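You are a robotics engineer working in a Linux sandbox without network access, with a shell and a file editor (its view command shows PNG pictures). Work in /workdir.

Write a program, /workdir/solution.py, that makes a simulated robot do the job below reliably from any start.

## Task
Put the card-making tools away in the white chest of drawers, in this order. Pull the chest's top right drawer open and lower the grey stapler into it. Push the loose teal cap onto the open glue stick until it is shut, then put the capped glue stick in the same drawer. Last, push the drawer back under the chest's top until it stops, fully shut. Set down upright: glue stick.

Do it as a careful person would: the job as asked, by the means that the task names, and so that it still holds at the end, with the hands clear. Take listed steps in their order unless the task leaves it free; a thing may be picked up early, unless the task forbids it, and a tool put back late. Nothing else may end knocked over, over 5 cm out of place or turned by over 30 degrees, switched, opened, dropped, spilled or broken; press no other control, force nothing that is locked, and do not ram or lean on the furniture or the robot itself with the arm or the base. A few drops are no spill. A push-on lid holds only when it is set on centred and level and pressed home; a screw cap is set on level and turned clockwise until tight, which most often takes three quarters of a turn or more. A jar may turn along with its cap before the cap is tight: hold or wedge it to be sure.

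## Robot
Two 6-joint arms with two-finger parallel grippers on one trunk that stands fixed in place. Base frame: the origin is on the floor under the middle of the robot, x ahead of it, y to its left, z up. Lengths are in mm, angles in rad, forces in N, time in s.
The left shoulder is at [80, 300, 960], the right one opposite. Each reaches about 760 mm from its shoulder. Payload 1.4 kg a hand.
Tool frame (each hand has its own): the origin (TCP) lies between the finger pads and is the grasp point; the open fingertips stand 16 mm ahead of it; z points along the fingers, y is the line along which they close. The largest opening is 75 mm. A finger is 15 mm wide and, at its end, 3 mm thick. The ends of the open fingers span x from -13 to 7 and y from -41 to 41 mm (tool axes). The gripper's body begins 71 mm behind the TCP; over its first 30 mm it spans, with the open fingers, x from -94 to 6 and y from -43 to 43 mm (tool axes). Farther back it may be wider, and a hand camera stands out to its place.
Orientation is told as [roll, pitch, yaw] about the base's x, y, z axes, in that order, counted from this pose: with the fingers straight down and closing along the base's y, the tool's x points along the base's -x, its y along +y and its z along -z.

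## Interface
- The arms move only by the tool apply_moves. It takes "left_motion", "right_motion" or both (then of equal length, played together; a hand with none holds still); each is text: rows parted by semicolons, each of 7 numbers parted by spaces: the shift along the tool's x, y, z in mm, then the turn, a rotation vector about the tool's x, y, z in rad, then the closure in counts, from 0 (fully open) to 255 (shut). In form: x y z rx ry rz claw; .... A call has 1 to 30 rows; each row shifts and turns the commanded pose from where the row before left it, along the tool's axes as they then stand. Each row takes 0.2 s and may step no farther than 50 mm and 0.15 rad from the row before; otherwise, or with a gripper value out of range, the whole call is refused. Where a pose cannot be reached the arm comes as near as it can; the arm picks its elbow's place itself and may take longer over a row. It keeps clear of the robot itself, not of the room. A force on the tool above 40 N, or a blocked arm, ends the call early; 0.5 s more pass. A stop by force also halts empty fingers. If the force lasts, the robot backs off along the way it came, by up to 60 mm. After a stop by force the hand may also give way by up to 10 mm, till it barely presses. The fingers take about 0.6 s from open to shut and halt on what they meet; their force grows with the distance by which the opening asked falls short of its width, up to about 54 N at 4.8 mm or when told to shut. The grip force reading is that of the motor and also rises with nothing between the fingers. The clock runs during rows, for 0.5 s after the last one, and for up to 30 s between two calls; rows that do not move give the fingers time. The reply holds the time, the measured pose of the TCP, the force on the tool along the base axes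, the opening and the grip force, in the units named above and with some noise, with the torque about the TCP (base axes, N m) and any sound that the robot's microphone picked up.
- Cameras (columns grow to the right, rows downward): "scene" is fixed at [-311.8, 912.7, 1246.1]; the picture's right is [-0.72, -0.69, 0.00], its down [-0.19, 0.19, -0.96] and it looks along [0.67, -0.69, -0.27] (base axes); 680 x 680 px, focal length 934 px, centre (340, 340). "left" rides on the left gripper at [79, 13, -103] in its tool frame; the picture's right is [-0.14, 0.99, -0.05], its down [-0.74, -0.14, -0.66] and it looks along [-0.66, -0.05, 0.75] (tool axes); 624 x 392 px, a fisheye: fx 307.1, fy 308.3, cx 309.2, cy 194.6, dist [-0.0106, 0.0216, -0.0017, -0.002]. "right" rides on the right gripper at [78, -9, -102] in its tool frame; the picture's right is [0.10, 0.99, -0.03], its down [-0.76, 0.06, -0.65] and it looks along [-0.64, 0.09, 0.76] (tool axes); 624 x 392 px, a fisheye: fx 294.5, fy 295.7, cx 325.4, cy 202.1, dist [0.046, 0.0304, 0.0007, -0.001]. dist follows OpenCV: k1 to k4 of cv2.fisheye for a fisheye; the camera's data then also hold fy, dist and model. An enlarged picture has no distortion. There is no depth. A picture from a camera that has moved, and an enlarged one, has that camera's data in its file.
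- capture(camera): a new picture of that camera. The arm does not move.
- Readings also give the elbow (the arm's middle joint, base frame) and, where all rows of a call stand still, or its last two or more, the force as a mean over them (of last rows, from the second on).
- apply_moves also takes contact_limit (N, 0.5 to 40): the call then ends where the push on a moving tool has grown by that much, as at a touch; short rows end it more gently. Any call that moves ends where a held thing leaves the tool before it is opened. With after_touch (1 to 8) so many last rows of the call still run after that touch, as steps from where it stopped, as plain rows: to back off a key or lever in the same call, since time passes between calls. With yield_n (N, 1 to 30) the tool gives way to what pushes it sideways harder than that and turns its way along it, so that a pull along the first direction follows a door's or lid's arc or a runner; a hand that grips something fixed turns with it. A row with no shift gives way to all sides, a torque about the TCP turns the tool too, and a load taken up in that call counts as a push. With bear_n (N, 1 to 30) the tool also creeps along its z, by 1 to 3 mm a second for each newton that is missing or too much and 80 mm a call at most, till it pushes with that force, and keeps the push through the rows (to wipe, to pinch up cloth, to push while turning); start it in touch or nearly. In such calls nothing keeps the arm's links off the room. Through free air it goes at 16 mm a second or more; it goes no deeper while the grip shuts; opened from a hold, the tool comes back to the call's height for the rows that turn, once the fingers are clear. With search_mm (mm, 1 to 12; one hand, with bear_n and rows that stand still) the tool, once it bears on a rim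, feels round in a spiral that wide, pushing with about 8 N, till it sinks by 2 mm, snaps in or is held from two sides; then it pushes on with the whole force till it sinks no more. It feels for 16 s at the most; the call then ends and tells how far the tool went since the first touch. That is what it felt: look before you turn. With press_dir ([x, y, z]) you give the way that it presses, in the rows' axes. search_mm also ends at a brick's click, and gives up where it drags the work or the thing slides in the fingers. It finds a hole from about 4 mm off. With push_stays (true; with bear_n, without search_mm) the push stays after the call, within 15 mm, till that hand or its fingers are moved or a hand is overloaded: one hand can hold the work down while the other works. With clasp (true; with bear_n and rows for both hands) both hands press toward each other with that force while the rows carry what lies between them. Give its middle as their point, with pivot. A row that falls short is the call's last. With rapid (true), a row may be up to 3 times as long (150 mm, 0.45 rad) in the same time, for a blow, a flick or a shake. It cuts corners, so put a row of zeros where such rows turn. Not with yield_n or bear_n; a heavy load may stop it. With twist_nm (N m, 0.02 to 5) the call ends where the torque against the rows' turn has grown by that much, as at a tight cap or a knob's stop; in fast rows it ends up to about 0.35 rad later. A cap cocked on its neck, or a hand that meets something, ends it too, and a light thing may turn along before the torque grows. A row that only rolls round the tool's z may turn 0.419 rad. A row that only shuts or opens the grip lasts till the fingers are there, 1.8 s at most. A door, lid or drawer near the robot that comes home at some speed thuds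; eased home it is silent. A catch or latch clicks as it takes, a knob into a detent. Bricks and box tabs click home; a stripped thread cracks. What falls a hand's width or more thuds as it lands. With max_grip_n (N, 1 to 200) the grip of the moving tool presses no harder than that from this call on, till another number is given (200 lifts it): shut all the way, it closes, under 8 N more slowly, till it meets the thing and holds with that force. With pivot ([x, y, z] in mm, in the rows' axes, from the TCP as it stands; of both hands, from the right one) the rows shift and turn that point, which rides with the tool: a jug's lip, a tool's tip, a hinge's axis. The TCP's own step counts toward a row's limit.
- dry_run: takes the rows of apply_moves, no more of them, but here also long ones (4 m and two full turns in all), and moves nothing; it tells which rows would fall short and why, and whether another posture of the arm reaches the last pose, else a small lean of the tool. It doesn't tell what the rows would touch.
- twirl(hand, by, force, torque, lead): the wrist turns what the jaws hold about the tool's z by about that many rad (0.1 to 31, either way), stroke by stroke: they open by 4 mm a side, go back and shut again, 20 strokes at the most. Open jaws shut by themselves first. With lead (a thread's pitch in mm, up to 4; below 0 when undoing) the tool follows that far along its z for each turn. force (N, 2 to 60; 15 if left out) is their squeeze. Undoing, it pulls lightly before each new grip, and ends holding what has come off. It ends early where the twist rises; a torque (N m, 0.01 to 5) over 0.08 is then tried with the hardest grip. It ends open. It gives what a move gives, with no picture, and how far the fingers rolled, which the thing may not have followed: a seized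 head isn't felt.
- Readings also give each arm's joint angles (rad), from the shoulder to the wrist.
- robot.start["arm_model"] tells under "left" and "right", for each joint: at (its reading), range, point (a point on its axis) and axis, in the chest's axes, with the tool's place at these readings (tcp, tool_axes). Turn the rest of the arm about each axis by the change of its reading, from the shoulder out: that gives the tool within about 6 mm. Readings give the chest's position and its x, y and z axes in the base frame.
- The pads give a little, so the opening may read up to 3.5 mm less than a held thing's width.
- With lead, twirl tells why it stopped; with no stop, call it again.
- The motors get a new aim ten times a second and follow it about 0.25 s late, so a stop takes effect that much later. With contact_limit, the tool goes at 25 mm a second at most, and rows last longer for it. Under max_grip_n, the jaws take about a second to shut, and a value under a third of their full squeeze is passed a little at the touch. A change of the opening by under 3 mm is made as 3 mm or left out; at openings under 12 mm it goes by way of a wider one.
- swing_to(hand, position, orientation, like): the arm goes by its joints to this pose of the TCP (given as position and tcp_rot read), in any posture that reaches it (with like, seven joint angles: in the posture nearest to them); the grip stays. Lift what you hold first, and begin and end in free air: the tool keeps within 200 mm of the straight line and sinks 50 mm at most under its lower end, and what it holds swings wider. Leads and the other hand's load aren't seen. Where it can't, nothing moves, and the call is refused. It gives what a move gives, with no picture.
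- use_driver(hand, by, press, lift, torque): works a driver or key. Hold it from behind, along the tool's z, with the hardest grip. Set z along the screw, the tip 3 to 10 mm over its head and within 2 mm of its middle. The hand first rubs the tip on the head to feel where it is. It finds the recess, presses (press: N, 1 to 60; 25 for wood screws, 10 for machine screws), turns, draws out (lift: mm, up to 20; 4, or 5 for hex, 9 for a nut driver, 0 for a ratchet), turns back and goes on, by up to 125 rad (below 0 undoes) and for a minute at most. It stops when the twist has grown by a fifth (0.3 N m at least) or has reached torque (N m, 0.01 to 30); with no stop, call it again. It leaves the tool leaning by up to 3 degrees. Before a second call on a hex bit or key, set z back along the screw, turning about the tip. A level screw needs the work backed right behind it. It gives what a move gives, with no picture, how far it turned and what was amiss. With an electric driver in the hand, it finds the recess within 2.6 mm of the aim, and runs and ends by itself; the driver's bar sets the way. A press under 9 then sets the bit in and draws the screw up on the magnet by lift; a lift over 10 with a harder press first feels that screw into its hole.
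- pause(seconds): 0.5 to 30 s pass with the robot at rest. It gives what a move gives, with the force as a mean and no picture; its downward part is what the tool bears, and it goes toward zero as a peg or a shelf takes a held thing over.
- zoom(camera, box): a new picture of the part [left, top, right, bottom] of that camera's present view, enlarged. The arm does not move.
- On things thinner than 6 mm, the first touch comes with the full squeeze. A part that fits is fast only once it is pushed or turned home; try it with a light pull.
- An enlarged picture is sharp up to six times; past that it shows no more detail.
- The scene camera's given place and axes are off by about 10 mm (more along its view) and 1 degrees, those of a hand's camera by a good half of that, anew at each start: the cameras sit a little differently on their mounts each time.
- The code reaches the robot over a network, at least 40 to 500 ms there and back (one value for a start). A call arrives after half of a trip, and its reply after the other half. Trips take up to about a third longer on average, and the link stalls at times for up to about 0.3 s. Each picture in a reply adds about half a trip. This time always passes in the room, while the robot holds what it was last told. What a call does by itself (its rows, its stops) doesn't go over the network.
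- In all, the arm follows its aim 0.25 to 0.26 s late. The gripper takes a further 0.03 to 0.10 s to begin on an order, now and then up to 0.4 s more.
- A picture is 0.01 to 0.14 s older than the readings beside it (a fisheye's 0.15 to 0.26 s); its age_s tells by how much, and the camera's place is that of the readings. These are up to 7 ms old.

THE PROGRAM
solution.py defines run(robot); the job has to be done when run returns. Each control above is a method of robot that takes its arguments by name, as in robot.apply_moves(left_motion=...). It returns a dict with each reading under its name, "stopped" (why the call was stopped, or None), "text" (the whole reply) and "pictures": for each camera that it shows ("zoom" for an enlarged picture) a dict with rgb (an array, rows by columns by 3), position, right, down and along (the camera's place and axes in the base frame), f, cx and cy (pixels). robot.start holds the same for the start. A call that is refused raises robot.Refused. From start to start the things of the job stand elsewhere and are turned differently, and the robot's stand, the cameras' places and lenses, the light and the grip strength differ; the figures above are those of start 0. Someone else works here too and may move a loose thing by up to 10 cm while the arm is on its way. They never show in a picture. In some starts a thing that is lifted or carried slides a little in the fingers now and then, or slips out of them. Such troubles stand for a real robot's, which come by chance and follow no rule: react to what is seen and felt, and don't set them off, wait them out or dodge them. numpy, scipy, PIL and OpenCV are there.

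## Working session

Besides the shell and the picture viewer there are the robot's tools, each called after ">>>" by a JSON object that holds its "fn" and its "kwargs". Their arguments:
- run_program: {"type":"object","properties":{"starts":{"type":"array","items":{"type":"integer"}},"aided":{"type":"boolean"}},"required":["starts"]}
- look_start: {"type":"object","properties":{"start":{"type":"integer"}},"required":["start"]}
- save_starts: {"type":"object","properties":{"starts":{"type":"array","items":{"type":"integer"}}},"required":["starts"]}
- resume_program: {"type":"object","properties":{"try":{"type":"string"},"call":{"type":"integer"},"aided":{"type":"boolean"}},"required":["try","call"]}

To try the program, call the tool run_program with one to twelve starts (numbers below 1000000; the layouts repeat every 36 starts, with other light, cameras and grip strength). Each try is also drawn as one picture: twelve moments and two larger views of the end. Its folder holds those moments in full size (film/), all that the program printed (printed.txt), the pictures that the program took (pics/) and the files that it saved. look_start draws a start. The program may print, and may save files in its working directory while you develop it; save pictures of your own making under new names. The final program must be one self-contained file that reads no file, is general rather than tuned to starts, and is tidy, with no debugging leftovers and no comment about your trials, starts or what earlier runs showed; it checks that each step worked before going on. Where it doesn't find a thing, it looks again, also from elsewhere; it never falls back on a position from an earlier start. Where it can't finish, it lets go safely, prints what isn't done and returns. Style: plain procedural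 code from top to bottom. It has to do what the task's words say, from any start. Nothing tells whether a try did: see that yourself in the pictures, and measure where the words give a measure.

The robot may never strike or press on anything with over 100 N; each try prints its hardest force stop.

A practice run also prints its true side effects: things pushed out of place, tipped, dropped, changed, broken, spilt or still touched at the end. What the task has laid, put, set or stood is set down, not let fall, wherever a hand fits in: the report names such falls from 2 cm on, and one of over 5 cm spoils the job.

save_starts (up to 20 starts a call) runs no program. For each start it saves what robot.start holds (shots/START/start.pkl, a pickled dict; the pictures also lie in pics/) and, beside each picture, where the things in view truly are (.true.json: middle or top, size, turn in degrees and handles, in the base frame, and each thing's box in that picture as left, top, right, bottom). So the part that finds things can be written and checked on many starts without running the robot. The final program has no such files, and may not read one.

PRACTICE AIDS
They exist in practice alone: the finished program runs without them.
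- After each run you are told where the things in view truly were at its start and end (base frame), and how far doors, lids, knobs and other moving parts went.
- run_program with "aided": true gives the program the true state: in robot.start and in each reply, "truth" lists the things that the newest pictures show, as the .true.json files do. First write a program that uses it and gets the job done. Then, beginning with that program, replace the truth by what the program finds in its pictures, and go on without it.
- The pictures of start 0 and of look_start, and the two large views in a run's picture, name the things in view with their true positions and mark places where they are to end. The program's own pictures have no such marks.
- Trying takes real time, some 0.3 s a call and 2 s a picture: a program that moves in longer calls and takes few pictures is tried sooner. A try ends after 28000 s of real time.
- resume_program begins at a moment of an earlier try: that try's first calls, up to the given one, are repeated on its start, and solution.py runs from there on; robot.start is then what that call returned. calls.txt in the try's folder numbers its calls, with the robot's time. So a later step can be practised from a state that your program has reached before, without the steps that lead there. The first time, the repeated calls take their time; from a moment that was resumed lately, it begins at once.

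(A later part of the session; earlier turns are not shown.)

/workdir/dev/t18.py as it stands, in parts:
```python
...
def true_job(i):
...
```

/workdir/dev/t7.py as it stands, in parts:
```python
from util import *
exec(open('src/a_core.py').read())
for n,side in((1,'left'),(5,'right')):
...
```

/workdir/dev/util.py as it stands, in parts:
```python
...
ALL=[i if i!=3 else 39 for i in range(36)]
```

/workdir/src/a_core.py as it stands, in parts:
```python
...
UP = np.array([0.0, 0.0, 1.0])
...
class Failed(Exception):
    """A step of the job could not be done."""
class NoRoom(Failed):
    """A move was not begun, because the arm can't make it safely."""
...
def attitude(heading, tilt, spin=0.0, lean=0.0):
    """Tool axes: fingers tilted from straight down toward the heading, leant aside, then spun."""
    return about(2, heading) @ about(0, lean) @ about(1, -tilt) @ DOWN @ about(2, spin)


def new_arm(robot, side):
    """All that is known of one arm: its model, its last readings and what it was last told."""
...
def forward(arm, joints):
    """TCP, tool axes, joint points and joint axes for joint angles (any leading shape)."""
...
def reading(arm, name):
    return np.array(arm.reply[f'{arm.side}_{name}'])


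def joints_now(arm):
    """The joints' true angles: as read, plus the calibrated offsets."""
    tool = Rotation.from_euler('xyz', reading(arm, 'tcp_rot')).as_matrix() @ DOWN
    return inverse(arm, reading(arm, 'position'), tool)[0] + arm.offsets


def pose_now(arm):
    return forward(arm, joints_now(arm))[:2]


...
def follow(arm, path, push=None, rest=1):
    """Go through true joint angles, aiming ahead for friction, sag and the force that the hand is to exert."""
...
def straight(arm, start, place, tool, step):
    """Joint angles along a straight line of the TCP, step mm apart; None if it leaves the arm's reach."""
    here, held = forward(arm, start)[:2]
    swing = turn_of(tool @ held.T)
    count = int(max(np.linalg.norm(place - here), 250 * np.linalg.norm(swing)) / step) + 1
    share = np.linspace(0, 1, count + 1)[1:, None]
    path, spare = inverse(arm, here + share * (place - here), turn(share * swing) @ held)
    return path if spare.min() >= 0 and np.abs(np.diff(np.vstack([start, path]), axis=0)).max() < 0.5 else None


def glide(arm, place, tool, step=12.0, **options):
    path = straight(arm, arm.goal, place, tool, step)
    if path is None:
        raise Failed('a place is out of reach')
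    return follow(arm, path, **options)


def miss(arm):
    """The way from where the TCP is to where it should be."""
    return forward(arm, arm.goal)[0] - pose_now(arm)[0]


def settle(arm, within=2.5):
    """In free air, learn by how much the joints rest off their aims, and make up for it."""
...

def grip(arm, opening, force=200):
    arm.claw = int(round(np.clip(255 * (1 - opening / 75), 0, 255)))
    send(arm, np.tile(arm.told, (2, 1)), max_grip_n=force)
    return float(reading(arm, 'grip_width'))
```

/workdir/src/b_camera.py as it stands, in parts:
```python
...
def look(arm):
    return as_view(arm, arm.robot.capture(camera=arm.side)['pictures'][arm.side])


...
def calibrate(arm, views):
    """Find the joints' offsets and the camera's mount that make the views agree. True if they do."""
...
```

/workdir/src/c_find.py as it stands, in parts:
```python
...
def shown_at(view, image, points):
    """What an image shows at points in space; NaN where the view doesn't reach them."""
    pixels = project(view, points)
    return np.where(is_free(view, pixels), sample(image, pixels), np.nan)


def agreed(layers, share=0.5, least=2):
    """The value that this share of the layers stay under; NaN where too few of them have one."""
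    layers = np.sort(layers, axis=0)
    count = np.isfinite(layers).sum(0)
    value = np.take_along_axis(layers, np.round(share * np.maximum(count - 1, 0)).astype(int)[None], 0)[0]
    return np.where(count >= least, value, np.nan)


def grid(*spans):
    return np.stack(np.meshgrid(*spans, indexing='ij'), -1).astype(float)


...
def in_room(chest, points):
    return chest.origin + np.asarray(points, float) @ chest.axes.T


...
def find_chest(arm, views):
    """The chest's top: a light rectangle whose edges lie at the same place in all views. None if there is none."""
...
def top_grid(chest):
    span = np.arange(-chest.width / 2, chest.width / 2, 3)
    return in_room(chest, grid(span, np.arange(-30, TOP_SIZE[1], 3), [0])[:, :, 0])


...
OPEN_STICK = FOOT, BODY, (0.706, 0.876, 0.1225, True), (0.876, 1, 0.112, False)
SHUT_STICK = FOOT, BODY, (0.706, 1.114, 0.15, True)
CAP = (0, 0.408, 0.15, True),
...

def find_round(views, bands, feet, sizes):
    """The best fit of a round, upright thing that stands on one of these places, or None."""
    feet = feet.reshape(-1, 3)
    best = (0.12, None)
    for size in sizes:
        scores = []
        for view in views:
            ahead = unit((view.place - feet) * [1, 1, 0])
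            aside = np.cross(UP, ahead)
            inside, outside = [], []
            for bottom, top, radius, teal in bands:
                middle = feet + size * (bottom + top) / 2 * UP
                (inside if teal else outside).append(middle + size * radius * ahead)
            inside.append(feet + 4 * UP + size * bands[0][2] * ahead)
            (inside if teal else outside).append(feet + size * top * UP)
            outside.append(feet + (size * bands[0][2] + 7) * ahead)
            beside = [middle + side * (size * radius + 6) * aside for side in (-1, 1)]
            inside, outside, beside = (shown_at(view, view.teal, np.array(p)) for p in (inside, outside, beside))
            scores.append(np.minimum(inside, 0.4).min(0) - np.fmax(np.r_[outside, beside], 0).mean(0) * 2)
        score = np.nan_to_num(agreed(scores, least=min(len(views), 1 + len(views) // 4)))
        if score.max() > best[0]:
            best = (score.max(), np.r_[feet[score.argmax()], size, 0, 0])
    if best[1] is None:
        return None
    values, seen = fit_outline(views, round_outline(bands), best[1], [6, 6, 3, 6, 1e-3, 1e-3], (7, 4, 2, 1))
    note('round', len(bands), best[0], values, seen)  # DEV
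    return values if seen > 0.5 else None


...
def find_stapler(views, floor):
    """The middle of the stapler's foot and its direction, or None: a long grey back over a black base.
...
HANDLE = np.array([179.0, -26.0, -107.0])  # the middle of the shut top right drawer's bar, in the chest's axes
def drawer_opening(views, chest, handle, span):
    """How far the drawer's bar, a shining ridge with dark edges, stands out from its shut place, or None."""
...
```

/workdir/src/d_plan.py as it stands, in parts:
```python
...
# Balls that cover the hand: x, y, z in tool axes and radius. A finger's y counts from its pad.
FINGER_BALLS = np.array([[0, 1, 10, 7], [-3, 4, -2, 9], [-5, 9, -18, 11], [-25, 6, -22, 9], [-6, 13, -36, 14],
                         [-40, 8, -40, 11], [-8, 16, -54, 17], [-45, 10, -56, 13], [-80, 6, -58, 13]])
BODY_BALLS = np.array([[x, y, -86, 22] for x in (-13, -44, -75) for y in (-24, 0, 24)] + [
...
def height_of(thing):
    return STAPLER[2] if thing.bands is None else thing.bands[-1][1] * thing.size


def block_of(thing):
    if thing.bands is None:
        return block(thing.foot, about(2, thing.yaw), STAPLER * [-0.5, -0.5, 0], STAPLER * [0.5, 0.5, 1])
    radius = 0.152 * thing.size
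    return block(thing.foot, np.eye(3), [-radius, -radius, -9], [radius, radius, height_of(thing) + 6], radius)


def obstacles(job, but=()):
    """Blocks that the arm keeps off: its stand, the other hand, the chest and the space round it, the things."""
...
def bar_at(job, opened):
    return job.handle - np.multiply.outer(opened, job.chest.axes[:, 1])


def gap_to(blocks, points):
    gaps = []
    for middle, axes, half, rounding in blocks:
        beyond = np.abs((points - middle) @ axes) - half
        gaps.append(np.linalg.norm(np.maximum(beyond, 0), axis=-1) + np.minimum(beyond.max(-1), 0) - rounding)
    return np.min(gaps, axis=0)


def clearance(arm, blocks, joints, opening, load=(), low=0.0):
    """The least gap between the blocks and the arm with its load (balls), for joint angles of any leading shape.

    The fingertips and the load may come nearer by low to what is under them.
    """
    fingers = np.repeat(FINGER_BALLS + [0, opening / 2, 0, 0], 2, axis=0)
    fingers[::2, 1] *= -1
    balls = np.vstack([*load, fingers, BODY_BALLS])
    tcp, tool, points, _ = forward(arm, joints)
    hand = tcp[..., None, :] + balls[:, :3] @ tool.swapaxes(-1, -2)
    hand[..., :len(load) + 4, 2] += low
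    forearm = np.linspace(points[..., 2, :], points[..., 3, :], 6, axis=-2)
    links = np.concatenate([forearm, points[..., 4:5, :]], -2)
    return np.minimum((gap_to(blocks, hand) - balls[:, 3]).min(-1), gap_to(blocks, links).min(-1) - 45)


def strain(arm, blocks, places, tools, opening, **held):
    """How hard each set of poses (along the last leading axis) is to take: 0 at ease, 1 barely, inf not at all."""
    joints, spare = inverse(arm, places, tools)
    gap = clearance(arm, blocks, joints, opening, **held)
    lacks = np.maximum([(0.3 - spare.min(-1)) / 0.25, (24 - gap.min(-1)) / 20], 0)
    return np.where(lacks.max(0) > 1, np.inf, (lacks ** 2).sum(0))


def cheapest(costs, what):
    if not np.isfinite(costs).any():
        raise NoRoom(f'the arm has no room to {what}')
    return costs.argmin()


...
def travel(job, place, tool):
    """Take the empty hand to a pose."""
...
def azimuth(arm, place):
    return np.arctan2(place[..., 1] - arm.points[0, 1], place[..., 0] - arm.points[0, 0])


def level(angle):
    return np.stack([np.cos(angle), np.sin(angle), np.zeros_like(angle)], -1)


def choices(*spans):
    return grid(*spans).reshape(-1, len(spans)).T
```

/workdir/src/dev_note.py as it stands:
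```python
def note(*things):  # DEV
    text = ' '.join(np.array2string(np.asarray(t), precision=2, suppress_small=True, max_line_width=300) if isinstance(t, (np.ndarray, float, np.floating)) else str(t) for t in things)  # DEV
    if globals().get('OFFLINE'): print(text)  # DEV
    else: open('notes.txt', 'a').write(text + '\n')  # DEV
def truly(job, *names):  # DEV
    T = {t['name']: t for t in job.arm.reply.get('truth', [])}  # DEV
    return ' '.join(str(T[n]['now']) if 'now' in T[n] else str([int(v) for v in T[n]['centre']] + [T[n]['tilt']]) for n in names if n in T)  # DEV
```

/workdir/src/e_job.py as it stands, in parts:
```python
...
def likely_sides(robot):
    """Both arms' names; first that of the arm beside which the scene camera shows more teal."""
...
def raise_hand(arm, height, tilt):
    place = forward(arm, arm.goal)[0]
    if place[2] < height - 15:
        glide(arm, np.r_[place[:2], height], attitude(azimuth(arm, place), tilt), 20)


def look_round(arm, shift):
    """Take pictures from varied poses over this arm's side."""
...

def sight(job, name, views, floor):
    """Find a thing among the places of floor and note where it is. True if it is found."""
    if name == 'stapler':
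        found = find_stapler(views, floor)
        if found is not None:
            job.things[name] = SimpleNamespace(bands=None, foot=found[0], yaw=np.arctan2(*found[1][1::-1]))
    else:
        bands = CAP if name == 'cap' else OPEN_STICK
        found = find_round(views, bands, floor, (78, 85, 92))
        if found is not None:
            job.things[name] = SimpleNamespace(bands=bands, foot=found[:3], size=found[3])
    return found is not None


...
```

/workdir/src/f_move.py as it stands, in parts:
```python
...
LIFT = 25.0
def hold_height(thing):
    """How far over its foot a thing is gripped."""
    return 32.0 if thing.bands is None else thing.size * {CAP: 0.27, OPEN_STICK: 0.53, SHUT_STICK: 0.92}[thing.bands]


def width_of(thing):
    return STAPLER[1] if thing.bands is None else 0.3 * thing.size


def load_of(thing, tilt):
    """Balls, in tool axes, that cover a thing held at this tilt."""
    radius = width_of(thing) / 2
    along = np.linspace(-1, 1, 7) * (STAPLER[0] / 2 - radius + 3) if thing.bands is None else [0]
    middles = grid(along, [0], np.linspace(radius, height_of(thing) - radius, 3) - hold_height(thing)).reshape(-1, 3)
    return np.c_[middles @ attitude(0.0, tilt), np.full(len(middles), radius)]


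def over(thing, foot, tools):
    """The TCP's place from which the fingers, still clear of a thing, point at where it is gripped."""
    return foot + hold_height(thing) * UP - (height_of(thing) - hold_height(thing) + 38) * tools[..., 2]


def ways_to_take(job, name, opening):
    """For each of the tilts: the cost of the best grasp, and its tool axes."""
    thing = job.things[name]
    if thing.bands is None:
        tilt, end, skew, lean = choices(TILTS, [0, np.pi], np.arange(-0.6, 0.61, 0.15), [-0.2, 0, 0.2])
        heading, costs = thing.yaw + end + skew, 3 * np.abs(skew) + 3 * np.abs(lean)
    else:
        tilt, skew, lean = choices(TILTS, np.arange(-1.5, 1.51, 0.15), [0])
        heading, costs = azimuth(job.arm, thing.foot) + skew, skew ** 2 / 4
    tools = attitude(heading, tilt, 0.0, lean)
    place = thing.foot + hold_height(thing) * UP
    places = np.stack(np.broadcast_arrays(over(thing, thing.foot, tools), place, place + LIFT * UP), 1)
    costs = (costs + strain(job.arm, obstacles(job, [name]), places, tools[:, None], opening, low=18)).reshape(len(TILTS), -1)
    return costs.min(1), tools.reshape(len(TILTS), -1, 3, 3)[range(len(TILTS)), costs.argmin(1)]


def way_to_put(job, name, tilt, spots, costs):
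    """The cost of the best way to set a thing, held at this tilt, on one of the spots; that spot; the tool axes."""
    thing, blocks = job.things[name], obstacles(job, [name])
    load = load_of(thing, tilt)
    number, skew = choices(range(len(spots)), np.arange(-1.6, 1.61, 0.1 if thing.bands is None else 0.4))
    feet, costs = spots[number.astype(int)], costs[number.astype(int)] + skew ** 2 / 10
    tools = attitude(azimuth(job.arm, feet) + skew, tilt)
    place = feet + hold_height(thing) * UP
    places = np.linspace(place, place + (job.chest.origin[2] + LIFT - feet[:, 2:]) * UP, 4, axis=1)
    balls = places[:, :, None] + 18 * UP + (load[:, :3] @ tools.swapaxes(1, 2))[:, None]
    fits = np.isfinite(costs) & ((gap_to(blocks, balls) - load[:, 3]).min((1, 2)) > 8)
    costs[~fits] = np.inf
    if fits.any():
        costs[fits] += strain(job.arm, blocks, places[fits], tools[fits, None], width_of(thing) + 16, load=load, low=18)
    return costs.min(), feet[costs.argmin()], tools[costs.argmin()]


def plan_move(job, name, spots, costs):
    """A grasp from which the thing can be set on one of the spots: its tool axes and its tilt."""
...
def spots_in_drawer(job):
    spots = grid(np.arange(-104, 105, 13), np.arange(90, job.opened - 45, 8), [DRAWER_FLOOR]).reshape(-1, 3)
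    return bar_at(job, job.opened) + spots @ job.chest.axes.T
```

```bash
cd /workdir; python - <<'E'
p='src/d_plan.py';s=open(p).read()
s=s.replace('''[[0, 1, 10, 7], [-3, 4, -2, 9], [-5, 9, -18, 11], [-25, 6, -22, 9], [-6, 13, -36, 14],
                         [-40, 8, -40, 11], [-8, 16, -54, 17], [-45, 10, -56, 13], [-80, 6, -58, 13]])''','''[[0, 0, 10, 7], [-3, 2, -2, 9], [-4, 6, -18, 11], [-25, 4, -22, 9], [-6, 9, -36, 14],
                         [-40, 6, -40, 11], [-7, 13, -55, 16], [-45, 8, -56, 13], [-80, 4, -58, 13]])''')
a=s.index('def gap_to(');b=s.index('def clearance(')
s=s[:a]+'''def gap_to(blocks, points):
    """The distance from each point to the nearest block; below 0 inside one."""
    flat = points.reshape(-1, 3).T.astype(np.float32)
    gaps = np.full(flat.shape[1], np.inf, np.float32)
    for middle, axes, half, rounding in blocks:
        beyond = np.abs(np.float32(axes.T) @ flat - np.float32(middle @ axes)[:, None]) - np.float32(half)[:, None]
        gaps = np.minimum(gaps, np.sqrt((np.maximum(beyond, 0) ** 2).sum(0)) + np.minimum(beyond.max(0), 0) - float(rounding))
    return gaps.reshape(points.shape[:-1])


'''+s[b:]
open(p,'w').write(s)

p='src/c_find.py';s=open(p).read()
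s=s.replace('''def find_round(views, bands, feet, sizes):''','''def find_round(views, bands, feet, sizes):''')
open(p,'w').write(s)

p='src/e_job.py';s=open(p).read()
a=s.index('def sight(')
s=s[:a]+'''def look_at(job, point, back=125, turns=(-0.5, 0.5)):
    """Views of a point, with the fingers about back mm from it and the hand turned by about each of the angles."""
    arm, views = job.arm, []
    skew, tilt, away = choices(np.arange(-1.5, 1.51, 0.25), np.arange(-0.3, 1.01, 0.1), [back, back + 40, back + 90])
    tools = attitude(azimuth(arm, point) + skew, tilt)
    places = point + 30 * tools[..., 0] - away[:, None] * tools[..., 2]
    costs = strain(arm, obstacles(job), places[:, None], tools[:, None], 75) + np.abs(tilt - 0.2) + (away - back) / 200
    if reading(arm, 'grip_width') < 70:
        grip(arm, 75)
    for wanted in turns:
        best = cheapest(costs + 2 * np.abs(skew - wanted), 'look')
        travel(job, places[best], tools[best])
        views.append(look(arm))
    return views


def sight(job, name, views, floor):
    """Find a thing among the places of floor and note where it is. True if it is found."""
    if name == 'stapler':
        found = find_stapler(views, floor)
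        if found is not None:
            job.things[name] = SimpleNamespace(bands=None, foot=found[0], yaw=np.arctan2(*found[1][1::-1]))
    else:
        found = find_round(views, BANDS[name], floor, job.sizes)
        if found is not None:
            job.things[name] = SimpleNamespace(bands=BANDS[name], foot=found[:3], size=found[3])
    return found is not None


BANDS = {'glue stick': OPEN_STICK, 'cap': CAP, 'capped glue stick': SHUT_STICK}


def locate(job, name):
    """Look afresh for a thing on the top: where it last was, then all along the top. Notes the others too."""
    spots = [(job.things[name].foot + 25 * UP, 125)] if name in job.things else []
    spots += [(in_room(job.chest, [x, 110, 25]), 190) for x in (-240, -80, 120)]
    for point, back in spots:
        job.views = look_at(job, point, back)
        if name in [other for other in job.on_top if sight(job, other, job.views, top_grid(job.chest))]:
            return job.things[name]
    raise Failed(f'the {name} is not to be seen')


def survey(job):
    """Choose the arm, calibrate it, and find the chest, its handle and the things on it."""
    arms = [new_arm(job.robot, side) for side in likely_sides(job.robot)]
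    for (job.arm, job.idle_arm), shift in ((arms, 0), (arms, 0.25), (arms[::-1], 0)):
        arm = job.arm
        views = look_round(arm, shift)
        agree = calibrate(arm, views)
        arm.goal = arm.told + arm.offsets - arm.lead
        job.chest = find_chest(arm, views) if agree else None
        if job.chest and [name for name in ('glue stick', 'cap') if sight(job, name, views, top_grid(job.chest) + 3 * UP)]:
            break
    else:
        raise Failed('the chest is not to be seen')
    job.chest.origin[2] = np.mean([thing.foot[2] for thing in job.things.values()])
    sight(job, 'stapler', views, top_grid(job.chest))
    job.handle = in_room(job.chest, HANDLE)
    job.opened = drawer_opening(views, job.chest, job.handle, (-10, 340)) or 0.0
    raise_hand(job.idle_arm, 1140, 0.9)


# ---------------------------------------------------------------- the drawer

WIDE_OPEN = 240.0


def on_drawer(job, touch, opened, back=0.0, up=0.0):
    """The hand's pose at the drawer. touch: the TCP's place from the bar, the tilt, the slants when shut and open."""
    place, tilt, slant, last_slant = touch
    tool = job.chest.axes @ attitude(0.0, tilt, 0.0, slant + (last_slant - slant) * opened / WIDE_OPEN)
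    return bar_at(job, opened) + place @ job.chest.axes.T - back * tool[..., 2] + up * UP, tool


def strain_on_drawer(job, touch, stages, opening):
    places, tools = (np.stack(part, 1) for part in zip(*[on_drawer(job, touch, *stage) for stage in stages]))
    return strain(job.arm, obstacles(job, but=['drawer']), places, tools, opening)


def slide_drawer(job, touch, goal, most):
    """Move the drawer in short steps, pushing as much harder as the hand lags, up to most N. Returns the hardest push."""
    arm, outward = job.arm, -job.chest.axes[:, 1]
    way = np.sign(goal - job.opened)
    forces = [0.0]
    for _ in range(50):
        job.opened = (pose_now(arm)[0] - on_drawer(job, touch, 0.0)[0]) @ outward
        note('slide', forces[-1], job.opened, miss(arm) @ job.chest.axes, reading(arm, 'ft_force') @ job.chest.axes, reading(arm, 'grip_width'), truly(job, 'top right craft chest drawer'))  # DEV
        if way * (goal - job.opened) < 2 or forces[-1] >= most:
            break
        forces.append(np.clip(forces[-1] + np.clip(0.2 * way * miss(arm) @ outward - 0.3, -3, 3), 0, most))
        ahead = job.opened + way * min(20, abs(goal - job.opened) + 3)
        glide(arm, *on_drawer(job, touch, ahead), 7, push=way * forces[-1] * outward)
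    relax(arm)
    return max(forces)


def measure_drawer(job):
    """See how far the drawer is open: from near where its bar should be, else from farther off."""
    for back in (110, 200):
        opened = drawer_opening(look_at(job, bar_at(job, job.opened), back), job.chest, job.handle, (-10, 340))
        if opened is not None:
            job.opened = opened
            return
    raise Failed("the drawer's handle is not to be seen")


def pull_drawer(job):
    """Take the bar from the side, the fingers slanted toward the chest, and pull as far as the arm has room."""
    arm = job.arm
    aside, tilt, slant, goal = choices([0, 35], np.arange(-0.4, 0.75, 0.1), np.arange(0.6, 1.25, 0.1), WIDE_OPEN - np.arange(0, 121, 20))
    touch = np.outer(aside, [1, 0, 0]) + [0, -2, 2], tilt, slant, slant
    stages = [(job.opened, 32), (job.opened,), (goal / 2,), (goal,), (goal, 32), (goal, 32, 60), (goal, 32, 120)]
    costs = 2 * strain_on_drawer(job, touch, stages, 34) + np.abs(slant - 1.1) / 3 + np.abs(tilt) / 3 + aside / 300
    best = cheapest(costs - goal / 200 - (goal > WIDE_OPEN - 25) / 2, 'pull the drawer')
    touch = [part[best] for part in touch]
    note('pull', costs[best], *touch, goal[best])  # DEV
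    grip(arm, 34)
    travel(job, *on_drawer(job, touch, job.opened, 32))
    glide(arm, *on_drawer(job, touch, job.opened), 8)
    settle(arm)
    if 6 < grip(arm, 0) < 20:
        job.drawer_force = slide_drawer(job, touch, goal[best], 30)
    grip(arm, 34)
    glide(arm, *on_drawer(job, touch, job.opened, 32))
    glide(arm, *on_drawer(job, touch, job.opened, 32, 120 * (job.opened > 100)))


def shove_drawer(job, goal, most):
    """Move the drawer with the shut fingers: inward by its face, outward by the back of its front."""
    arm, inward = job.arm, goal < job.opened
    aside, tilt = choices(np.arange(-100, 101, 20), np.arange(-0.4, 0.85, 0.1))
    place, slants = ([0, 20, 50], (1.0, 0.45)) if inward else ([0, 78, 50], (-0.2, -0.2))
    touch = np.outer(aside, [1, 0, 0]) + place, tilt, *slants
    first, last = np.array([job.opened, max(goal, 0)]) + (18 if inward else -18)
    stages = [(first, 0, 75), (first,), ((first + last) / 2,), (max(goal, 0) + 10,), (last, 30) if inward else (last, 0, 75)]
    best = cheapest(strain_on_drawer(job, touch, stages, 0) + np.abs(aside) / 200 + np.abs(tilt) / 2, 'move the drawer')
    touch = touch[0][best], tilt[best], *slants
    note('shove', *touch, strain_on_drawer(job, (touch[0][None], tilt[best:best + 1], *slants), stages, 0))  # DEV
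    grip(arm, 0)
    travel(job, *on_drawer(job, touch, *stages[0]))
    glide(arm, *on_drawer(job, touch, first))
    slide_drawer(job, touch, goal, most)
    glide(arm, *on_drawer(job, touch, job.opened + (35 if inward else -18)))
    glide(arm, *on_drawer(job, touch, job.opened + (35 if inward else -18), *stages[-1][1:]))


def open_drawer(job):
    if job.opened < 110:
        pull_drawer(job)
    if 110 <= job.opened < WIDE_OPEN - 30:
        measure_drawer(job)
        shove_drawer(job, WIDE_OPEN - 20, 30)
    measure_drawer(job)
    return job.opened > WIDE_OPEN - 45


def shut_drawer(job):
    shove_drawer(job, -30, min(job.drawer_force + 8, 26))
    job.drawer_force = 26
    measure_drawer(job)
    return job.opened < 5
'''
open(p,'w').write(s)

p='src/a_core.py';s=open(p).read()
s=s.replace('''def grip(arm,''','''def relax(arm):
    """Stay where the hand is and cease to push."""
    follow(arm, np.linspace(arm.goal, joints_now(arm), 4 + int(np.linalg.norm(arm.push) / 2)), push=np.zeros(3))


def grip(arm,''')
open(p,'w').write(s)

p='src/f_move.py';s=open(p).read()
s=s.replace("np.arange(90, job.opened - 45, 8)","np.arange(90, job.opened, 10)")
open(p,'w').write(s)
E
cat > dev/fake.py <<'E'
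"""offline stand-in: motions succeed exactly"""
from t18 import *
import load
def _follow(arm,path,push=None,rest=1):arm.goal=np.array(path[-1]);arm.rows=getattr(arm,'rows',0)+len(path)
def _grip(arm,o,force=200):
    arm.reply=dict(arm.reply);arm.reply[arm.side+'_grip_width']=o;return o or getattr(arm,'fakew',12)
load.follow=_follow;load.grip=_grip;load.joints_now=lambda a:a.goal;load.look=lambda a:None
def fake_job(i):
    j=true_job(i);load.drawer_opening=lambda *a:max(j.opened,0);j.drawer_force=10;j.on_top=list(j.things);return j
E
cat > dev/t22.py <<'E'
from fake import *
N=[];load.note=lambda *a:N.append(' '.join(str(np.round(x,2)) if not isinstance(x,str) else x for x in a)) if a[0]!='slide' else None
for i in ALL:
    j=fake_job(i);t=time.time();N.clear()
    try:open_drawer(j);shut_drawer(j)
    except Failed as e:N.append('FAILED '+str(e))
    print(i,' | '.join(N),round(time.time()-t,1),j.arm.rows)
E
cd dev; python t22.py
```

```text
0 pull 0.17 [ 0. -2.  2.] 0.1 0.7 0.7 220.0 | shove [ 0. 20. 50.] -0.0 1.0 0.45 [0.02] 0.6 207
1 pull 0.17 [ 0. -2.  2.] 0.4 1.0 1.0 240.0 | shove [ 0. 20. 50.] 0.1 1.0 0.45 [0.02] 0.6 223Traceback (most recent call last):
  File "/workdir/dev/t22.py", line 7, in <module>
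    print(i,' | '.join(N),round(time.time()-t,1),j.arm.rows)
                                                 ^^^^^^^^^^
AttributeError: 'types.SimpleNamespace' object has no attribute 'rows'
```

```bash
cd /workdir/dev; python - <<'E'
s=open('fake.py').read()
s=s.replace("j.on_top=list(j.things);return j","j.on_top=list(j.things);look_round(j.arm,0);return j").replace("arm.rows=getattr(arm,'rows',0)+len(path)","arm.rows=getattr(arm,'rows',0)+len(path);arm.trace=getattr(arm,'trace',[])+[np.array(path)]")
open('fake.py','w').write(s)
s=open('t22.py').read()
s=s.replace("N.clear()","N.clear();N.append(str([int(clearance(j.arm,obstacles(j),p,75).min()) for p in j.arm.trace][:5]))")
open('t22.py','w').write(s)
E
python t22.py | sed 's/ 1.0 0.45//; s/ 20. 50.//; s/ -2.  2.//'
```

```text
0 [-45, 23, 25, 22, 22] | pull 0.17 [ 0.] 0.1 0.7 0.7 220.0 | shove [ 0.] -0.0 [0.02] 0.5 283
1 [6, 16, 19, 13, 12] | pull 0.17 [ 0.] 0.4 1.0 1.0 240.0 | shove [ 0.] 0.1 [0.02] 0.6 296
2 [6, 19, 22, 17, 18] | pull 0.13 [ 0.] 0.3 1.0 1.0 240.0 | shove [ 0.] 0.1 [0.02] 0.5 277
39 [125, 177, 118, 121, 165] | pull 0.0 [ 0.] -0.0 1.1 1.1 240.0 | shove [ 0.] -0.0 [0.02] 0.4 293
4 [59, 74, 76, 60, 61] | pull 0.1 [ 0.] 0.3 1.1 1.1 240.0 | shove [ 0.] 0.2 [0.04] 0.6 296
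5 [200, 227, 171, 179, 218] | pull 0.29 [35.] -0.1 0.7 0.7 180.0 | shove [ 0. 78. 50.] 0.2 -0.2 -0.2 [0.01] | shove [ 0.] -0.3 [0.03] 0.6 365
6 [201, 220, 171, 175, 180] | pull 0.29 [35.] -0.0 0.6 0.6 160.0 | shove [ 0. 78. 50.] 0.1 -0.2 -0.2 [0.] | shove [20.] -0.2 [0.05] 0.6 352
7 [13, 102, 104, 88, 88] | pull 0.1 [ 0.] 0.3 1.1 1.1 240.0 | shove [ 0.] -0.0 [0.02] 0.6 302
8 [67, 85, 87, 71, 72] | pull 0.07 [ 0.] 0.2 1.1 1.1 240.0 | shove [ 0.] -0.0 [0.02] 0.5 291
9 [132, 176, 118, 121, 166] | pull 0.0 [ 0.] -0.0 1.1 1.1 240.0 | shove [ 0.] -0.0 [0.02] 0.5 290
10 [16, 36, 38, 26, 26] | pull 0.24 [ 0.] 0.4 0.8 0.8 240.0 | shove [ 0.] 0.1 [0.02] 0.6 289
11 [150, 176, 118, 121, 166] | pull 0.0 [ 0.] -0.0 1.1 1.1 240.0 | shove [ 0.] -0.0 [0.02] 0.5 297
12 [112, 222, 171, 179, 209] | pull 0.3 [35.] -0.0 0.6 0.6 160.0 | shove [ 0. 78. 50.] 0.1 -0.2 -0.2 [0.] | shove [60.] 0.1 [0.04] 0.9 356
13 [37, 67, 59, 55, 54] | pull 0.17 [ 0.] 0.4 1.0 1.0 240.0 | shove [ 0.] 0.2 [0.02] 0.6 296
14 [69, 58, 60, 44, 45] | pull 0.13 [ 0.] 0.4 1.1 1.1 240.0 | shove [ 0.] 0.3 [0.02] 0.7 298
15 [149, 227, 171, 179, 218] | pull 0.22 [ 0.] 0.1 0.6 0.6 160.0 | shove [ 0. 78. 50.] 0.3 -0.2 -0.2 [0.03] | shove [ 0.] 0.4 [0.15] 0.9 398
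16 [63, 84, 86, 71, 71] | pull 0.1 [ 0.] 0.3 1.1 1.1 240.0 | shove [ 0.] 0.1 [0.02] 0.6 302
17 [76, 227, 171, 179, 183] | pull 0.34 [35.] -0.1 0.6 0.6 120.0 | FAILED the arm has no room to move the drawer 0.4 166
18 [98, 227, 171, 179, 218] | pull 0.29 [35.] -0.0 0.6 0.6 180.0 | shove [ 0. 78. 50.] 0.2 -0.2 -0.2 [0.] | shove [ 0.] -0.3 [0.03] 0.6 375
19 [101, 111, 113, 96, 96] | pull 0.07 [ 0.] 0.1 1.0 1.0 240.0 | shove [ 0.] -0.0 [0.02] 0.5 293
20 [112, 227, 171, 179, 218] | pull 0.29 [35.] -0.0 0.6 0.6 180.0 | shove [ 0. 78. 50.] 0.1 -0.2 -0.2 [0.03] | shove [ 0.] -0.3 [0.03] 0.7 371
21 [167, 227, 171, 179, 218] | pull 0.51 [35.] -0.1 0.6 0.6 220.0 | shove [20.] -0.0 [0.02] 0.6 312
22 [4, 21, 23, 18, 16] | pull 0.24 [ 0.] 0.2 0.6 0.6 240.0 | shove [ 0.] 0.1 [0.02] 0.6 287
23 [122, 227, 171, 179, 218] | pull 0.29 [35.] -0.0 0.6 0.6 160.0 | shove [ 0. 78. 50.] 0.2 -0.2 -0.2 [0.] | shove [20.] -0.2 [0.09] 1.0 362
24 [49, 69, 71, 57, 57] | pull 0.13 [ 0.] 0.4 1.1 1.1 240.0 | shove [ 0.] 0.1 [0.02] 0.6 302
25 [129, 166, 118, 121, 166] | pull 0.0 [ 0.] -0.0 1.1 1.1 240.0 | shove [ 0.] -0.0 [0.02] 0.4 296
26 [200, 227, 171, 179, 218] | pull 0.29 [35.] -0.0 0.6 0.6 220.0 | shove [ 0.] -0.0 [0.02] 0.4 281
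27 [138, 176, 118, 121, 166] | pull 0.0 [ 0.] -0.0 1.1 1.1 240.0 | shove [ 0.] -0.0 [0.02] 0.5 290
28 [112, 227, 171, 179, 218] | pull 0.46 [35.] -0.1 0.6 0.6 220.0 | shove [ 0.] -0.1 [0.04] 0.6 305
29 [107, 118, 118, 121, 143] | pull 0.03 [ 0.] -0.0 1.0 1.0 240.0 | shove [ 0.] -0.0 [0.02] 0.4 288
30 [91, 105, 107, 90, 90] | pull 0.07 [ 0.] 0.2 1.1 1.1 240.0 | shove [ 0.] -0.0 [0.02] 0.5 290
31 [160, 176, 118, 121, 166] | pull 0.0 [ 0.] -0.0 1.1 1.1 240.0 | shove [ 0.] -0.0 [0.02] 0.4 299
32 [43, 133, 118, 112, 117] | pull 0.07 [ 0.] 0.2 1.1 1.1 240.0 | shove [ 0.] -0.0 [0.02] 0.5 309
33 [67, 52, 54, 42, 42] | pull 0.13 [ 0.] 0.4 1.1 1.1 240.0 | shove [ 0.] 0.4 [0.05] 0.8 311
34 [88, 102, 105, 87, 88] | pull 0.07 [ 0.] 0.2 1.1 1.1 240.0 | shove [ 0.] 0.1 [0.02] 0.6 302
35 [77, 89, 91, 74, 74] | pull 0.1 [ 0.] 0.2 1.0 1.0 240.0 | shove [ 0.] -0.0 [0.02] 0.5 289
```

```bash
cd /workdir/dev; python - <<'E'
from fake import *
for i in (0,1,7,22):
    j=fake_job(i);p=j.arm.trace[0];G=np.array([clearance(j.arm,[b],p,75) for b in obstacles(j)]);print(i,G.min(0).round()[::2],G.argmin(0)[::2],forward(j.arm,p[[0,-1]])[0].round().tolist())
j=fake_job(17);j.opened=120
aside, tilt = choices(np.arange(-100, 101, 20), np.arange(-0.4, 0.85, 0.1))
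for place,slants,stages in (([0,78,50],(-.2,-.2),[(102,0,75),(102,),(150,),(230,),(202,0,75)]),([0,20,50],(1,.45),[(238,0,75),(238,),(228,0,75),(228,),(218,0,75),(218,),(120,),(10,),(18,30)])):
    touch = np.outer(aside, [1, 0, 0]) + place, tilt, *slants
    for st in stages:
        s=strain_on_drawer(j,touch,[st],0);print(st,s.min(),aside[s.argmin()],tilt[s.argmin()],np.isfinite(s).sum())
E
```

```text
0 [  9. -16. -34. -43. -45. -40. -28. -10.  13.  40.  72.] [8 8 8 8 8 8 8 8 8 8 8] [[490.0, 327.0, 1018.0], [119.0, 564.0, 1040.0]]
1 [77. 48. 25. 11.  6. 11. 25. 48.] [8 8 8 8 8 8 8 8] [[392.0, 327.0, 1016.0], [119.0, 563.0, 1040.0]]
7 [ 49.  29.  17.  13.  17.  27.  44.  67.  86.  89. 104.] [8 8 8 8 8 8 8 8 7 7 7] [[488.0, 326.0, 1018.0], [119.0, 563.0, 1040.0]]
22 [66. 38. 18.  7.  5. 13. 30. 55.] [8 8 8 8 8 8 8 8] [[393.0, 329.0, 1016.0], [119.0, 564.0, 1040.0]]
(102, 0, 75) 0.0 -20.0 0.2999999999999998 107
(102,) inf -100.0 -0.4 0
(150,) 0.0 -100.0 -0.4 125
(230,) 0.0 -100.0 -0.4 126
(202, 0, 75) 0.0 -100.0 -0.4 127
(238, 0, 75) 0.0 -40.0 -0.4 72
(238,) 0.3524952284118318 100.0 0.6999999999999996 5
(228, 0, 75) 0.0 -60.0 -0.4 79
(228,) 0.1023836120016725 100.0 0.6999999999999996 9
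(218, 0, 75) 0.0 -60.0 -0.4 88
(218,) 0.015245903351962667 100.0 0.6999999999999996 11
(120,) 0.0 -100.0 -0.30000000000000004 106
(10,) 0.015084587406054195 -40.0 0.19999999999999984 129
(18, 30) 0.0 -100.0 -0.4 122
```

```bash
cd /workdir; python - <<'E'
p='src/e_job.py';s=open(p).read()
s=s.replace('''    place = forward(arm, arm.goal)[0]
    if place[2] < height - 15:
        glide(arm, np.r_[place[:2], height], attitude(azimuth(arm, place), tilt), 20)
''','''    """Lift the hand and draw it in toward its shoulder."""
    place = forward(arm, arm.goal)[0]
    angle = azimuth(arm, place)
    if place[2] < 950:
        glide(arm, np.r_[place[:2], 975], attitude(angle, 0.3), 20)
    glide(arm, arm.points[0] * [1, 1, 0] + 245 * level(angle) + height * UP, attitude(angle, tilt), 20)
''')
s=s.replace("WIDE_OPEN - np.arange(0, 121, 20)","WIDE_OPEN - np.arange(0, 111, 10)")
s=s.replace("([0, 78, 50], (-0.2, -0.2))","([0, 76, 50], (-0.1, -0.1))").replace("(18 if inward else -18)","(14 if inward else -14)").replace("(35 if inward else -18)","(35 if inward else -20)")
s=s.replace("WIDE_OPEN - 30:","WIDE_OPEN - 35:").replace("shove_drawer(job, WIDE_OPEN - 20, 30)","shove_drawer(job, WIDE_OPEN - 25, 30)")
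open(p,'w').write(s)
E
cat >> src/f_move.py <<'E'


def unevenness(views, spots):
    """By how much the colour changes round each spot: much where something lies there or the spot isn't seen."""
    ring = np.vstack([[0, 0, 0], 21 * level(np.arange(8) * np.pi / 4)])
    colours = agreed([shown_at(view, cv2.blur(view.blue, (5, 5)), spots[:, None] + ring) for view in views], least=1)
    return np.nan_to_num(np.ptp(colours, axis=1), nan=0.2)


def places_in_drawer(job, name):
    """Spots in the open drawer and their costs: the stapler goes in the middle, the stick on an even patch."""
    spots = spots_in_drawer(job)
    across = np.abs((spots - job.handle) @ job.chest.axes[:, 0])
    if name == 'stapler':
        return spots, across / 100
    views = look_at(job, spots.mean(0), 170)
    return spots, 8 * unevenness(views, spots) - across / 200


def places_on_top(job, name):
    """Spots on the chest's top and their costs: low where it is even, near the arm and away from all else."""
    spots = in_room(job.chest, grid(np.arange(-320, 300, 20), np.arange(40, 200, 20), [0]).reshape(-1, 3))
    costs = 4 * unevenness(job.survey, spots) + awkwardness(job, name, spots)
    costs += np.linalg.norm(spots - job.things[name].foot, axis=1) / 600
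    best = costs.argsort()[:40]
    return spots[best], costs[best]


def awkwardness(job, name, feet):
    """How hard it is to work on a round thing that stands there; from 1 on it had better be moved."""
    reach = np.linalg.norm((feet - job.arm.points[0])[..., :2], axis=-1)
    gap = gap_to([block_of(thing) for other, thing in job.things.items() if other != name], feet + 20 * UP)
    return np.maximum(reach - 420, 0) / 120 + np.maximum(330 - reach, 0) / 60 + np.maximum(110 - gap, 0) / 50


# ---------------------------------------------------------------- moving a thing

def take(job, name, spots, costs):
    """Grip a thing so that it can be set on one of the spots, and lift it a little. Returns the hand's tilt."""
    arm = job.arm
    for _ in range(4):
        planned = locate(job, name)
        tool, tilt = plan_move(job, name, spots, costs)
        travel(job, over(planned, planned.foot, tool), tool)
        settle(arm)
        if is_in_place(job, name):
            break
    else:
        raise Failed(f'the {name} does not keep still')
    thing = job.things[name]
    place = thing.foot + hold_height(thing) * UP
    grip(arm, width_of(thing) + 32)
    glide(arm, place, tool, 8)
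    settle(arm)
    note('before grip', miss(arm), truly(job, *TRUE_NAMES))  # DEV
    if name == 'cap':
        job.mouth = cap_between_fingers(job)
    width = grip(arm, 0, 20 if 'stick' in name else 200)
    note('gripped', width, miss(arm))  # DEV
    if abs(width - width_of(thing)) > 9:
        raise Failed(f'the fingers missed the {name}')
    tool = attitude(heading_of(tool), tilt)
    glide(arm, place + LIFT * UP, tool, 5, push=WEIGHTS.get(name, 0.2) * UP)
    settle(arm, 4)
    return tilt


TRUE_NAMES = 'stapler', 'glue stick', 'glue stick cap'  # DEV
WEIGHTS = {'stapler': 2.6, 'cap': 0.0}


def is_in_place(job, name):
    """Whether a new view, from where the hand is, shows the thing where it was last seen."""
    thing = job.things[name]
    floor = thing.foot + grid(*[np.arange(-120, 121, 3)] * 2, [0])[:, :, 0]
    found = sight(job, name, [look(job.arm)], floor)
    shift = np.linalg.norm((job.things[name].foot - thing.foot)[:2])
    job.things[name] = thing
    note('in place', found, shift)  # DEV
    return found and shift < (14 if thing.bands is None else 8)


def heading_of(tool):
    return np.arctan2(-tool[0, 1], tool[1, 1])


def carry(job, name, tilt, foot, tool):
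    """Carry the held thing, upright and as low as the way is clear, to over a spot."""
    arm, thing = job.arm, job.things[name]
    here, held = forward(arm, arm.goal)[:2]
    there = np.r_[foot[:2], max(foot[2], job.chest.origin[2]) + hold_height(thing) + LIFT]
    skews = [np.angle(np.exp(1j * (heading_of(axes) - azimuth(arm, place)))) for place, axes in ((here, held), (there, tool))]
    x, y, rise, early = choices(*[np.arange(-150, 151, 50)] * 2, [0, 35, 60, 95], [0.1, 0.5, 0.9])
    corners = np.tile([here, here, (here + there) / 2, there, there], (len(x), 1, 1))
    corners[:, 2] += np.c_[x, y, 0 * x]
    corners[:, 1:4, 2] = np.maximum(here[2] + rise, there[2])[:, None]
    corners = np.dstack([corners, skews[0] + np.outer(early, [0, 0, 1, 0, 0]) * np.diff(skews) + np.diff(skews) * [0, 0, 0, 1, 1]])
    stages = np.concatenate([np.linspace(corners[:, k], corners[:, k + 1], 9, axis=1) for k in (1, 2)], 1)
    tools = attitude(azimuth(arm, stages) + stages[..., 3], tilt)
    costs = strain(arm, obstacles(job, [name]), stages[..., :3], tools, width_of(thing), load=load_of(thing, tilt))
    best = cheapest(costs + np.hypot(x, y) / 500 + rise / 150 + np.abs(early - 0.5) / 10, f'carry the {name}')
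    note('carry', costs[best], x[best], y[best], rise[best], early[best])  # DEV
    path = [[arm.goal]]
    for place, axes in [*zip(stages[best, :, :3], tools[best]), (there, tool)]:
        path.append(straight(arm, path[-1][-1], place, axes, 12))
    follow(arm, np.vstack(path))


def put(job, name, tilt, spots, costs):
    """Carry the held thing to the best of the spots, lower it till it stands, let go and rise."""
    arm, thing = job.arm, job.things[name]
    cost, foot, tool = way_to_put(job, name, tilt, spots, costs)
    cheapest(np.array([cost]), f'set the {name} down')
    note('put', cost, (foot - bar_at(job, job.opened)) @ job.chest.axes, heading_of(job.chest.axes.T @ tool))  # DEV
    carry(job, name, tilt, foot, tool)
    settle(arm, 4)
    place = foot + hold_height(thing) * UP
    glide(arm, place + 14 * UP, tool, 9)
    settle(arm)
    glide(arm, place - 7 * UP, tool, 3, push=-1.0 * UP, rest=2)
    note('down', miss(arm), truly(job, *TRUE_NAMES))  # DEV
    relax(arm)
    grip(arm, width_of(thing) + 16)
    arm.sag = np.zeros(6)
    thing.foot, thing.yaw = foot, heading_of(tool)
    glide(arm, above(job, thing, foot), tool, 9)
    note('left', truly(job, *TRUE_NAMES))  # DEV


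def move(job, name, spots, costs):
    put(job, name, take(job, name, spots, costs), spots, costs)
E
python - <<'E'
p='src/f_move.py';s=open(p).read()
s=s.replace("np.linspace(place, place + (job.chest.origin[2] + LIFT - feet[:, 2:]) * UP, 4, axis=1)","np.linspace(place, above(job, thing, feet), 4, axis=1)")
s=s.replace('''def ways_to_take(''','''def above(job, thing, feet):
    """The TCP's place straight over a thing, clear of it and of the chest's top."""
    height = np.maximum(feet[..., 2:] + height_of(thing) + 32, job.chest.origin[2] + hold_height(thing) + LIFT)
    return feet * [1, 1, 0] + height * UP


def ways_to_take(''')
open(p,'w').write(s)
p='src/a_core.py';s=open(p).read()
s=s.replace('''step mm apart; None if it leaves the arm's reach."""''','''step mm apart."""''')
s=s.replace('''    return path if spare.min() >= 0 and np.abs(np.diff(np.vstack([start, path]), axis=0)).max() < 0.5 else None
''','''    if spare.min() < 0 or np.abs(np.diff(np.vstack([start, path]), axis=0)).max() > 0.5:
        raise NoRoom('a place is out of reach')
    return path
''')
s=s.replace('''    path = straight(arm, arm.goal, place, tool, step)
    if path is None:
        raise Failed('a place is out of reach')
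    return follow(arm, path, **options)
''','''    follow(arm, straight(arm, arm.goal, place, tool, step), **options)
''')
open(p,'w').write(s)
E
cat > dev/t23.py <<'E'
from fake import *
N=[];load.note=lambda *a:N.append(' '.join(str(np.round(x,1)) if not isinstance(x,str) else x for x in a)) if a[0] in('move','put','carry') else None
load.locate=lambda job,name:(look_at(job,job.things[name].foot+25*UP),job.things[name])[1];load.is_in_place=lambda *a:True
def un(v,S):
    b=(S-bar_at(j,j.opened))@j.chest.axes
    return np.where(b[:,2]<0,.25*(abs(abs(b[:,0])-73)<21),.4*(b[:,0]>-170))
load.unevenness=un
for i in ALL[int(sys.argv[1])::2]:
    j=fake_job(i);t=time.time();N.clear();j.survey=None
    try:
        open_drawer(j);j.opened-=6;j.arm.fakew=38;move(j,'stapler',*places_in_drawer(j,'stapler'));j.arm.fakew=26
        for n in ('glue stick','cap'):
            a=awkwardness(j,n,j.things[n].foot)
            if a>1:move(j,n,*places_on_top(j,n));N[-3:]=[N[-3]+' awk %.1f>%.1f'%(a,awkwardness(j,n,j.things[n].foot))]
        del j.things['cap'];j.things['glue stick'].bands=SHUT_STICK;move(j,'glue stick',*places_in_drawer(j,'glue stick'))
        shut_drawer(j)
    except Failed as e:N.append('FAILED '+str(e))
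    print(i,'|'.join(N).replace('move ','').replace('glue ','').replace('.0 ',' ').replace('. ',' ').replace(' -50.','').replace(' 0 0 0 0.5',''),round(time.time()-t),j.arm.rows,flush=True)
E
cd dev; export OMP_NUM_THREADS=1; python t23.py 0 > o0.txt 2>&1 & OMP_NUM_THREADS=1 python t23.py 1 > o1.txt 2>&1; wait; cat o0.txt o1.txt
```

```text
0 stapler 0.3 0.9 1.4|put 0.4 [ 26 170] 0.5|carry 0|stick 0.6 0.2 0.1|put -0.1 [ 52 120] -0.6|carry 0 4 641
2 stapler 0.6 0.2 0.8|put 0.6 [ 39 190] 0.5|carry 0|stick 0.5 0.1 0.4 awk 1.2>0.0|stick 0.5 0.1 -0.1|put -0.2 [-52 130] -0.1|carry 0 4 762
4 stapler 0.6 0.2 1.0|put 0.9 [ 39 190] 0.6|carry 0|stick 0.2 0 0.4 awk 1.3>0.0|stick 0.2 0 -0.3|put -0.3 [-104  140 ] -0.0|carry 0 7 750
6 stapler 0.2 0.1 0.5|put 0.4 [ 13 150] 0.4|carry 0|stick 0.5 0.1 0.6 awk 2.0>0.3|stick 0.3 0 -0.0|put -0.1 [-104  170 ] -0.0|carry 0 4 810
8 stapler 0.3 0 0.5|put 0.5 [ 26 180] 0.4|carry 0|stick 0.3 0 0.4 awk 1.7>0.0|stick 0.3 0 -0.1|put -0.1 [-104  130 ] 0.1|carry 0 6 767
Traceback (most recent call last):
  File "/workdir/dev/t23.py", line 14, in <module>
    if a>1:move(j,n,*places_on_top(j,n));N[-3:]=[N[-3]+' awk %.1f>%.1f'%(a,awkwardness(j,n,j.things[n].foot))]
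           ~~~~^^^^^^^^^^^^^^^^^^^^^^^^^
  File "/workdir/src/f_move.py", line 216, in move
    put(job, name, take(job, name, spots, costs), spots, costs)
                   ~~~~^^^^^^^^^^^^^^^^^^^^^^^^^
  File "/workdir/src/f_move.py", line 142, in take
    job.mouth = cap_between_fingers(job)
                ^^^^^^^^^^^^^^^^^^^
NameError: name 'cap_between_fingers' is not defined
1 stapler 0.6 0.2 0.8|put 0.7 [ 39 190] 0.5|carry 0|stick 0.5 0.1 0.4 awk 1.1>0.0|stick 0.5 0.1 -0.1|put -0.2 [-52 130] -0.1|carry 0 4 782
39 stapler 0.3 0.8 1.3|put 0.4 [ 26 170] 0.5|carry 0|stick 0.4 0.1 0.0|put -0 [ 39 120] 1.4|carry 0 3 641
Traceback (most recent call last):
  File "/workdir/dev/t23.py", line 14, in <module>
    if a>1:move(j,n,*places_on_top(j,n));N[-3:]=[N[-3]+' awk %.1f>%.1f'%(a,awkwardness(j,n,j.things[n].foot))]
           ~~~~^^^^^^^^^^^^^^^^^^^^^^^^^
  File "/workdir/src/f_move.py", line 216, in move
    put(job, name, take(job, name, spots, costs), spots, costs)
                   ~~~~^^^^^^^^^^^^^^^^^^^^^^^^^
  File "/workdir/src/f_move.py", line 142, in take
    job.mouth = cap_between_fingers(job)
                ^^^^^^^^^^^^^^^^^^^
NameError: name 'cap_between_fingers' is not defined
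```

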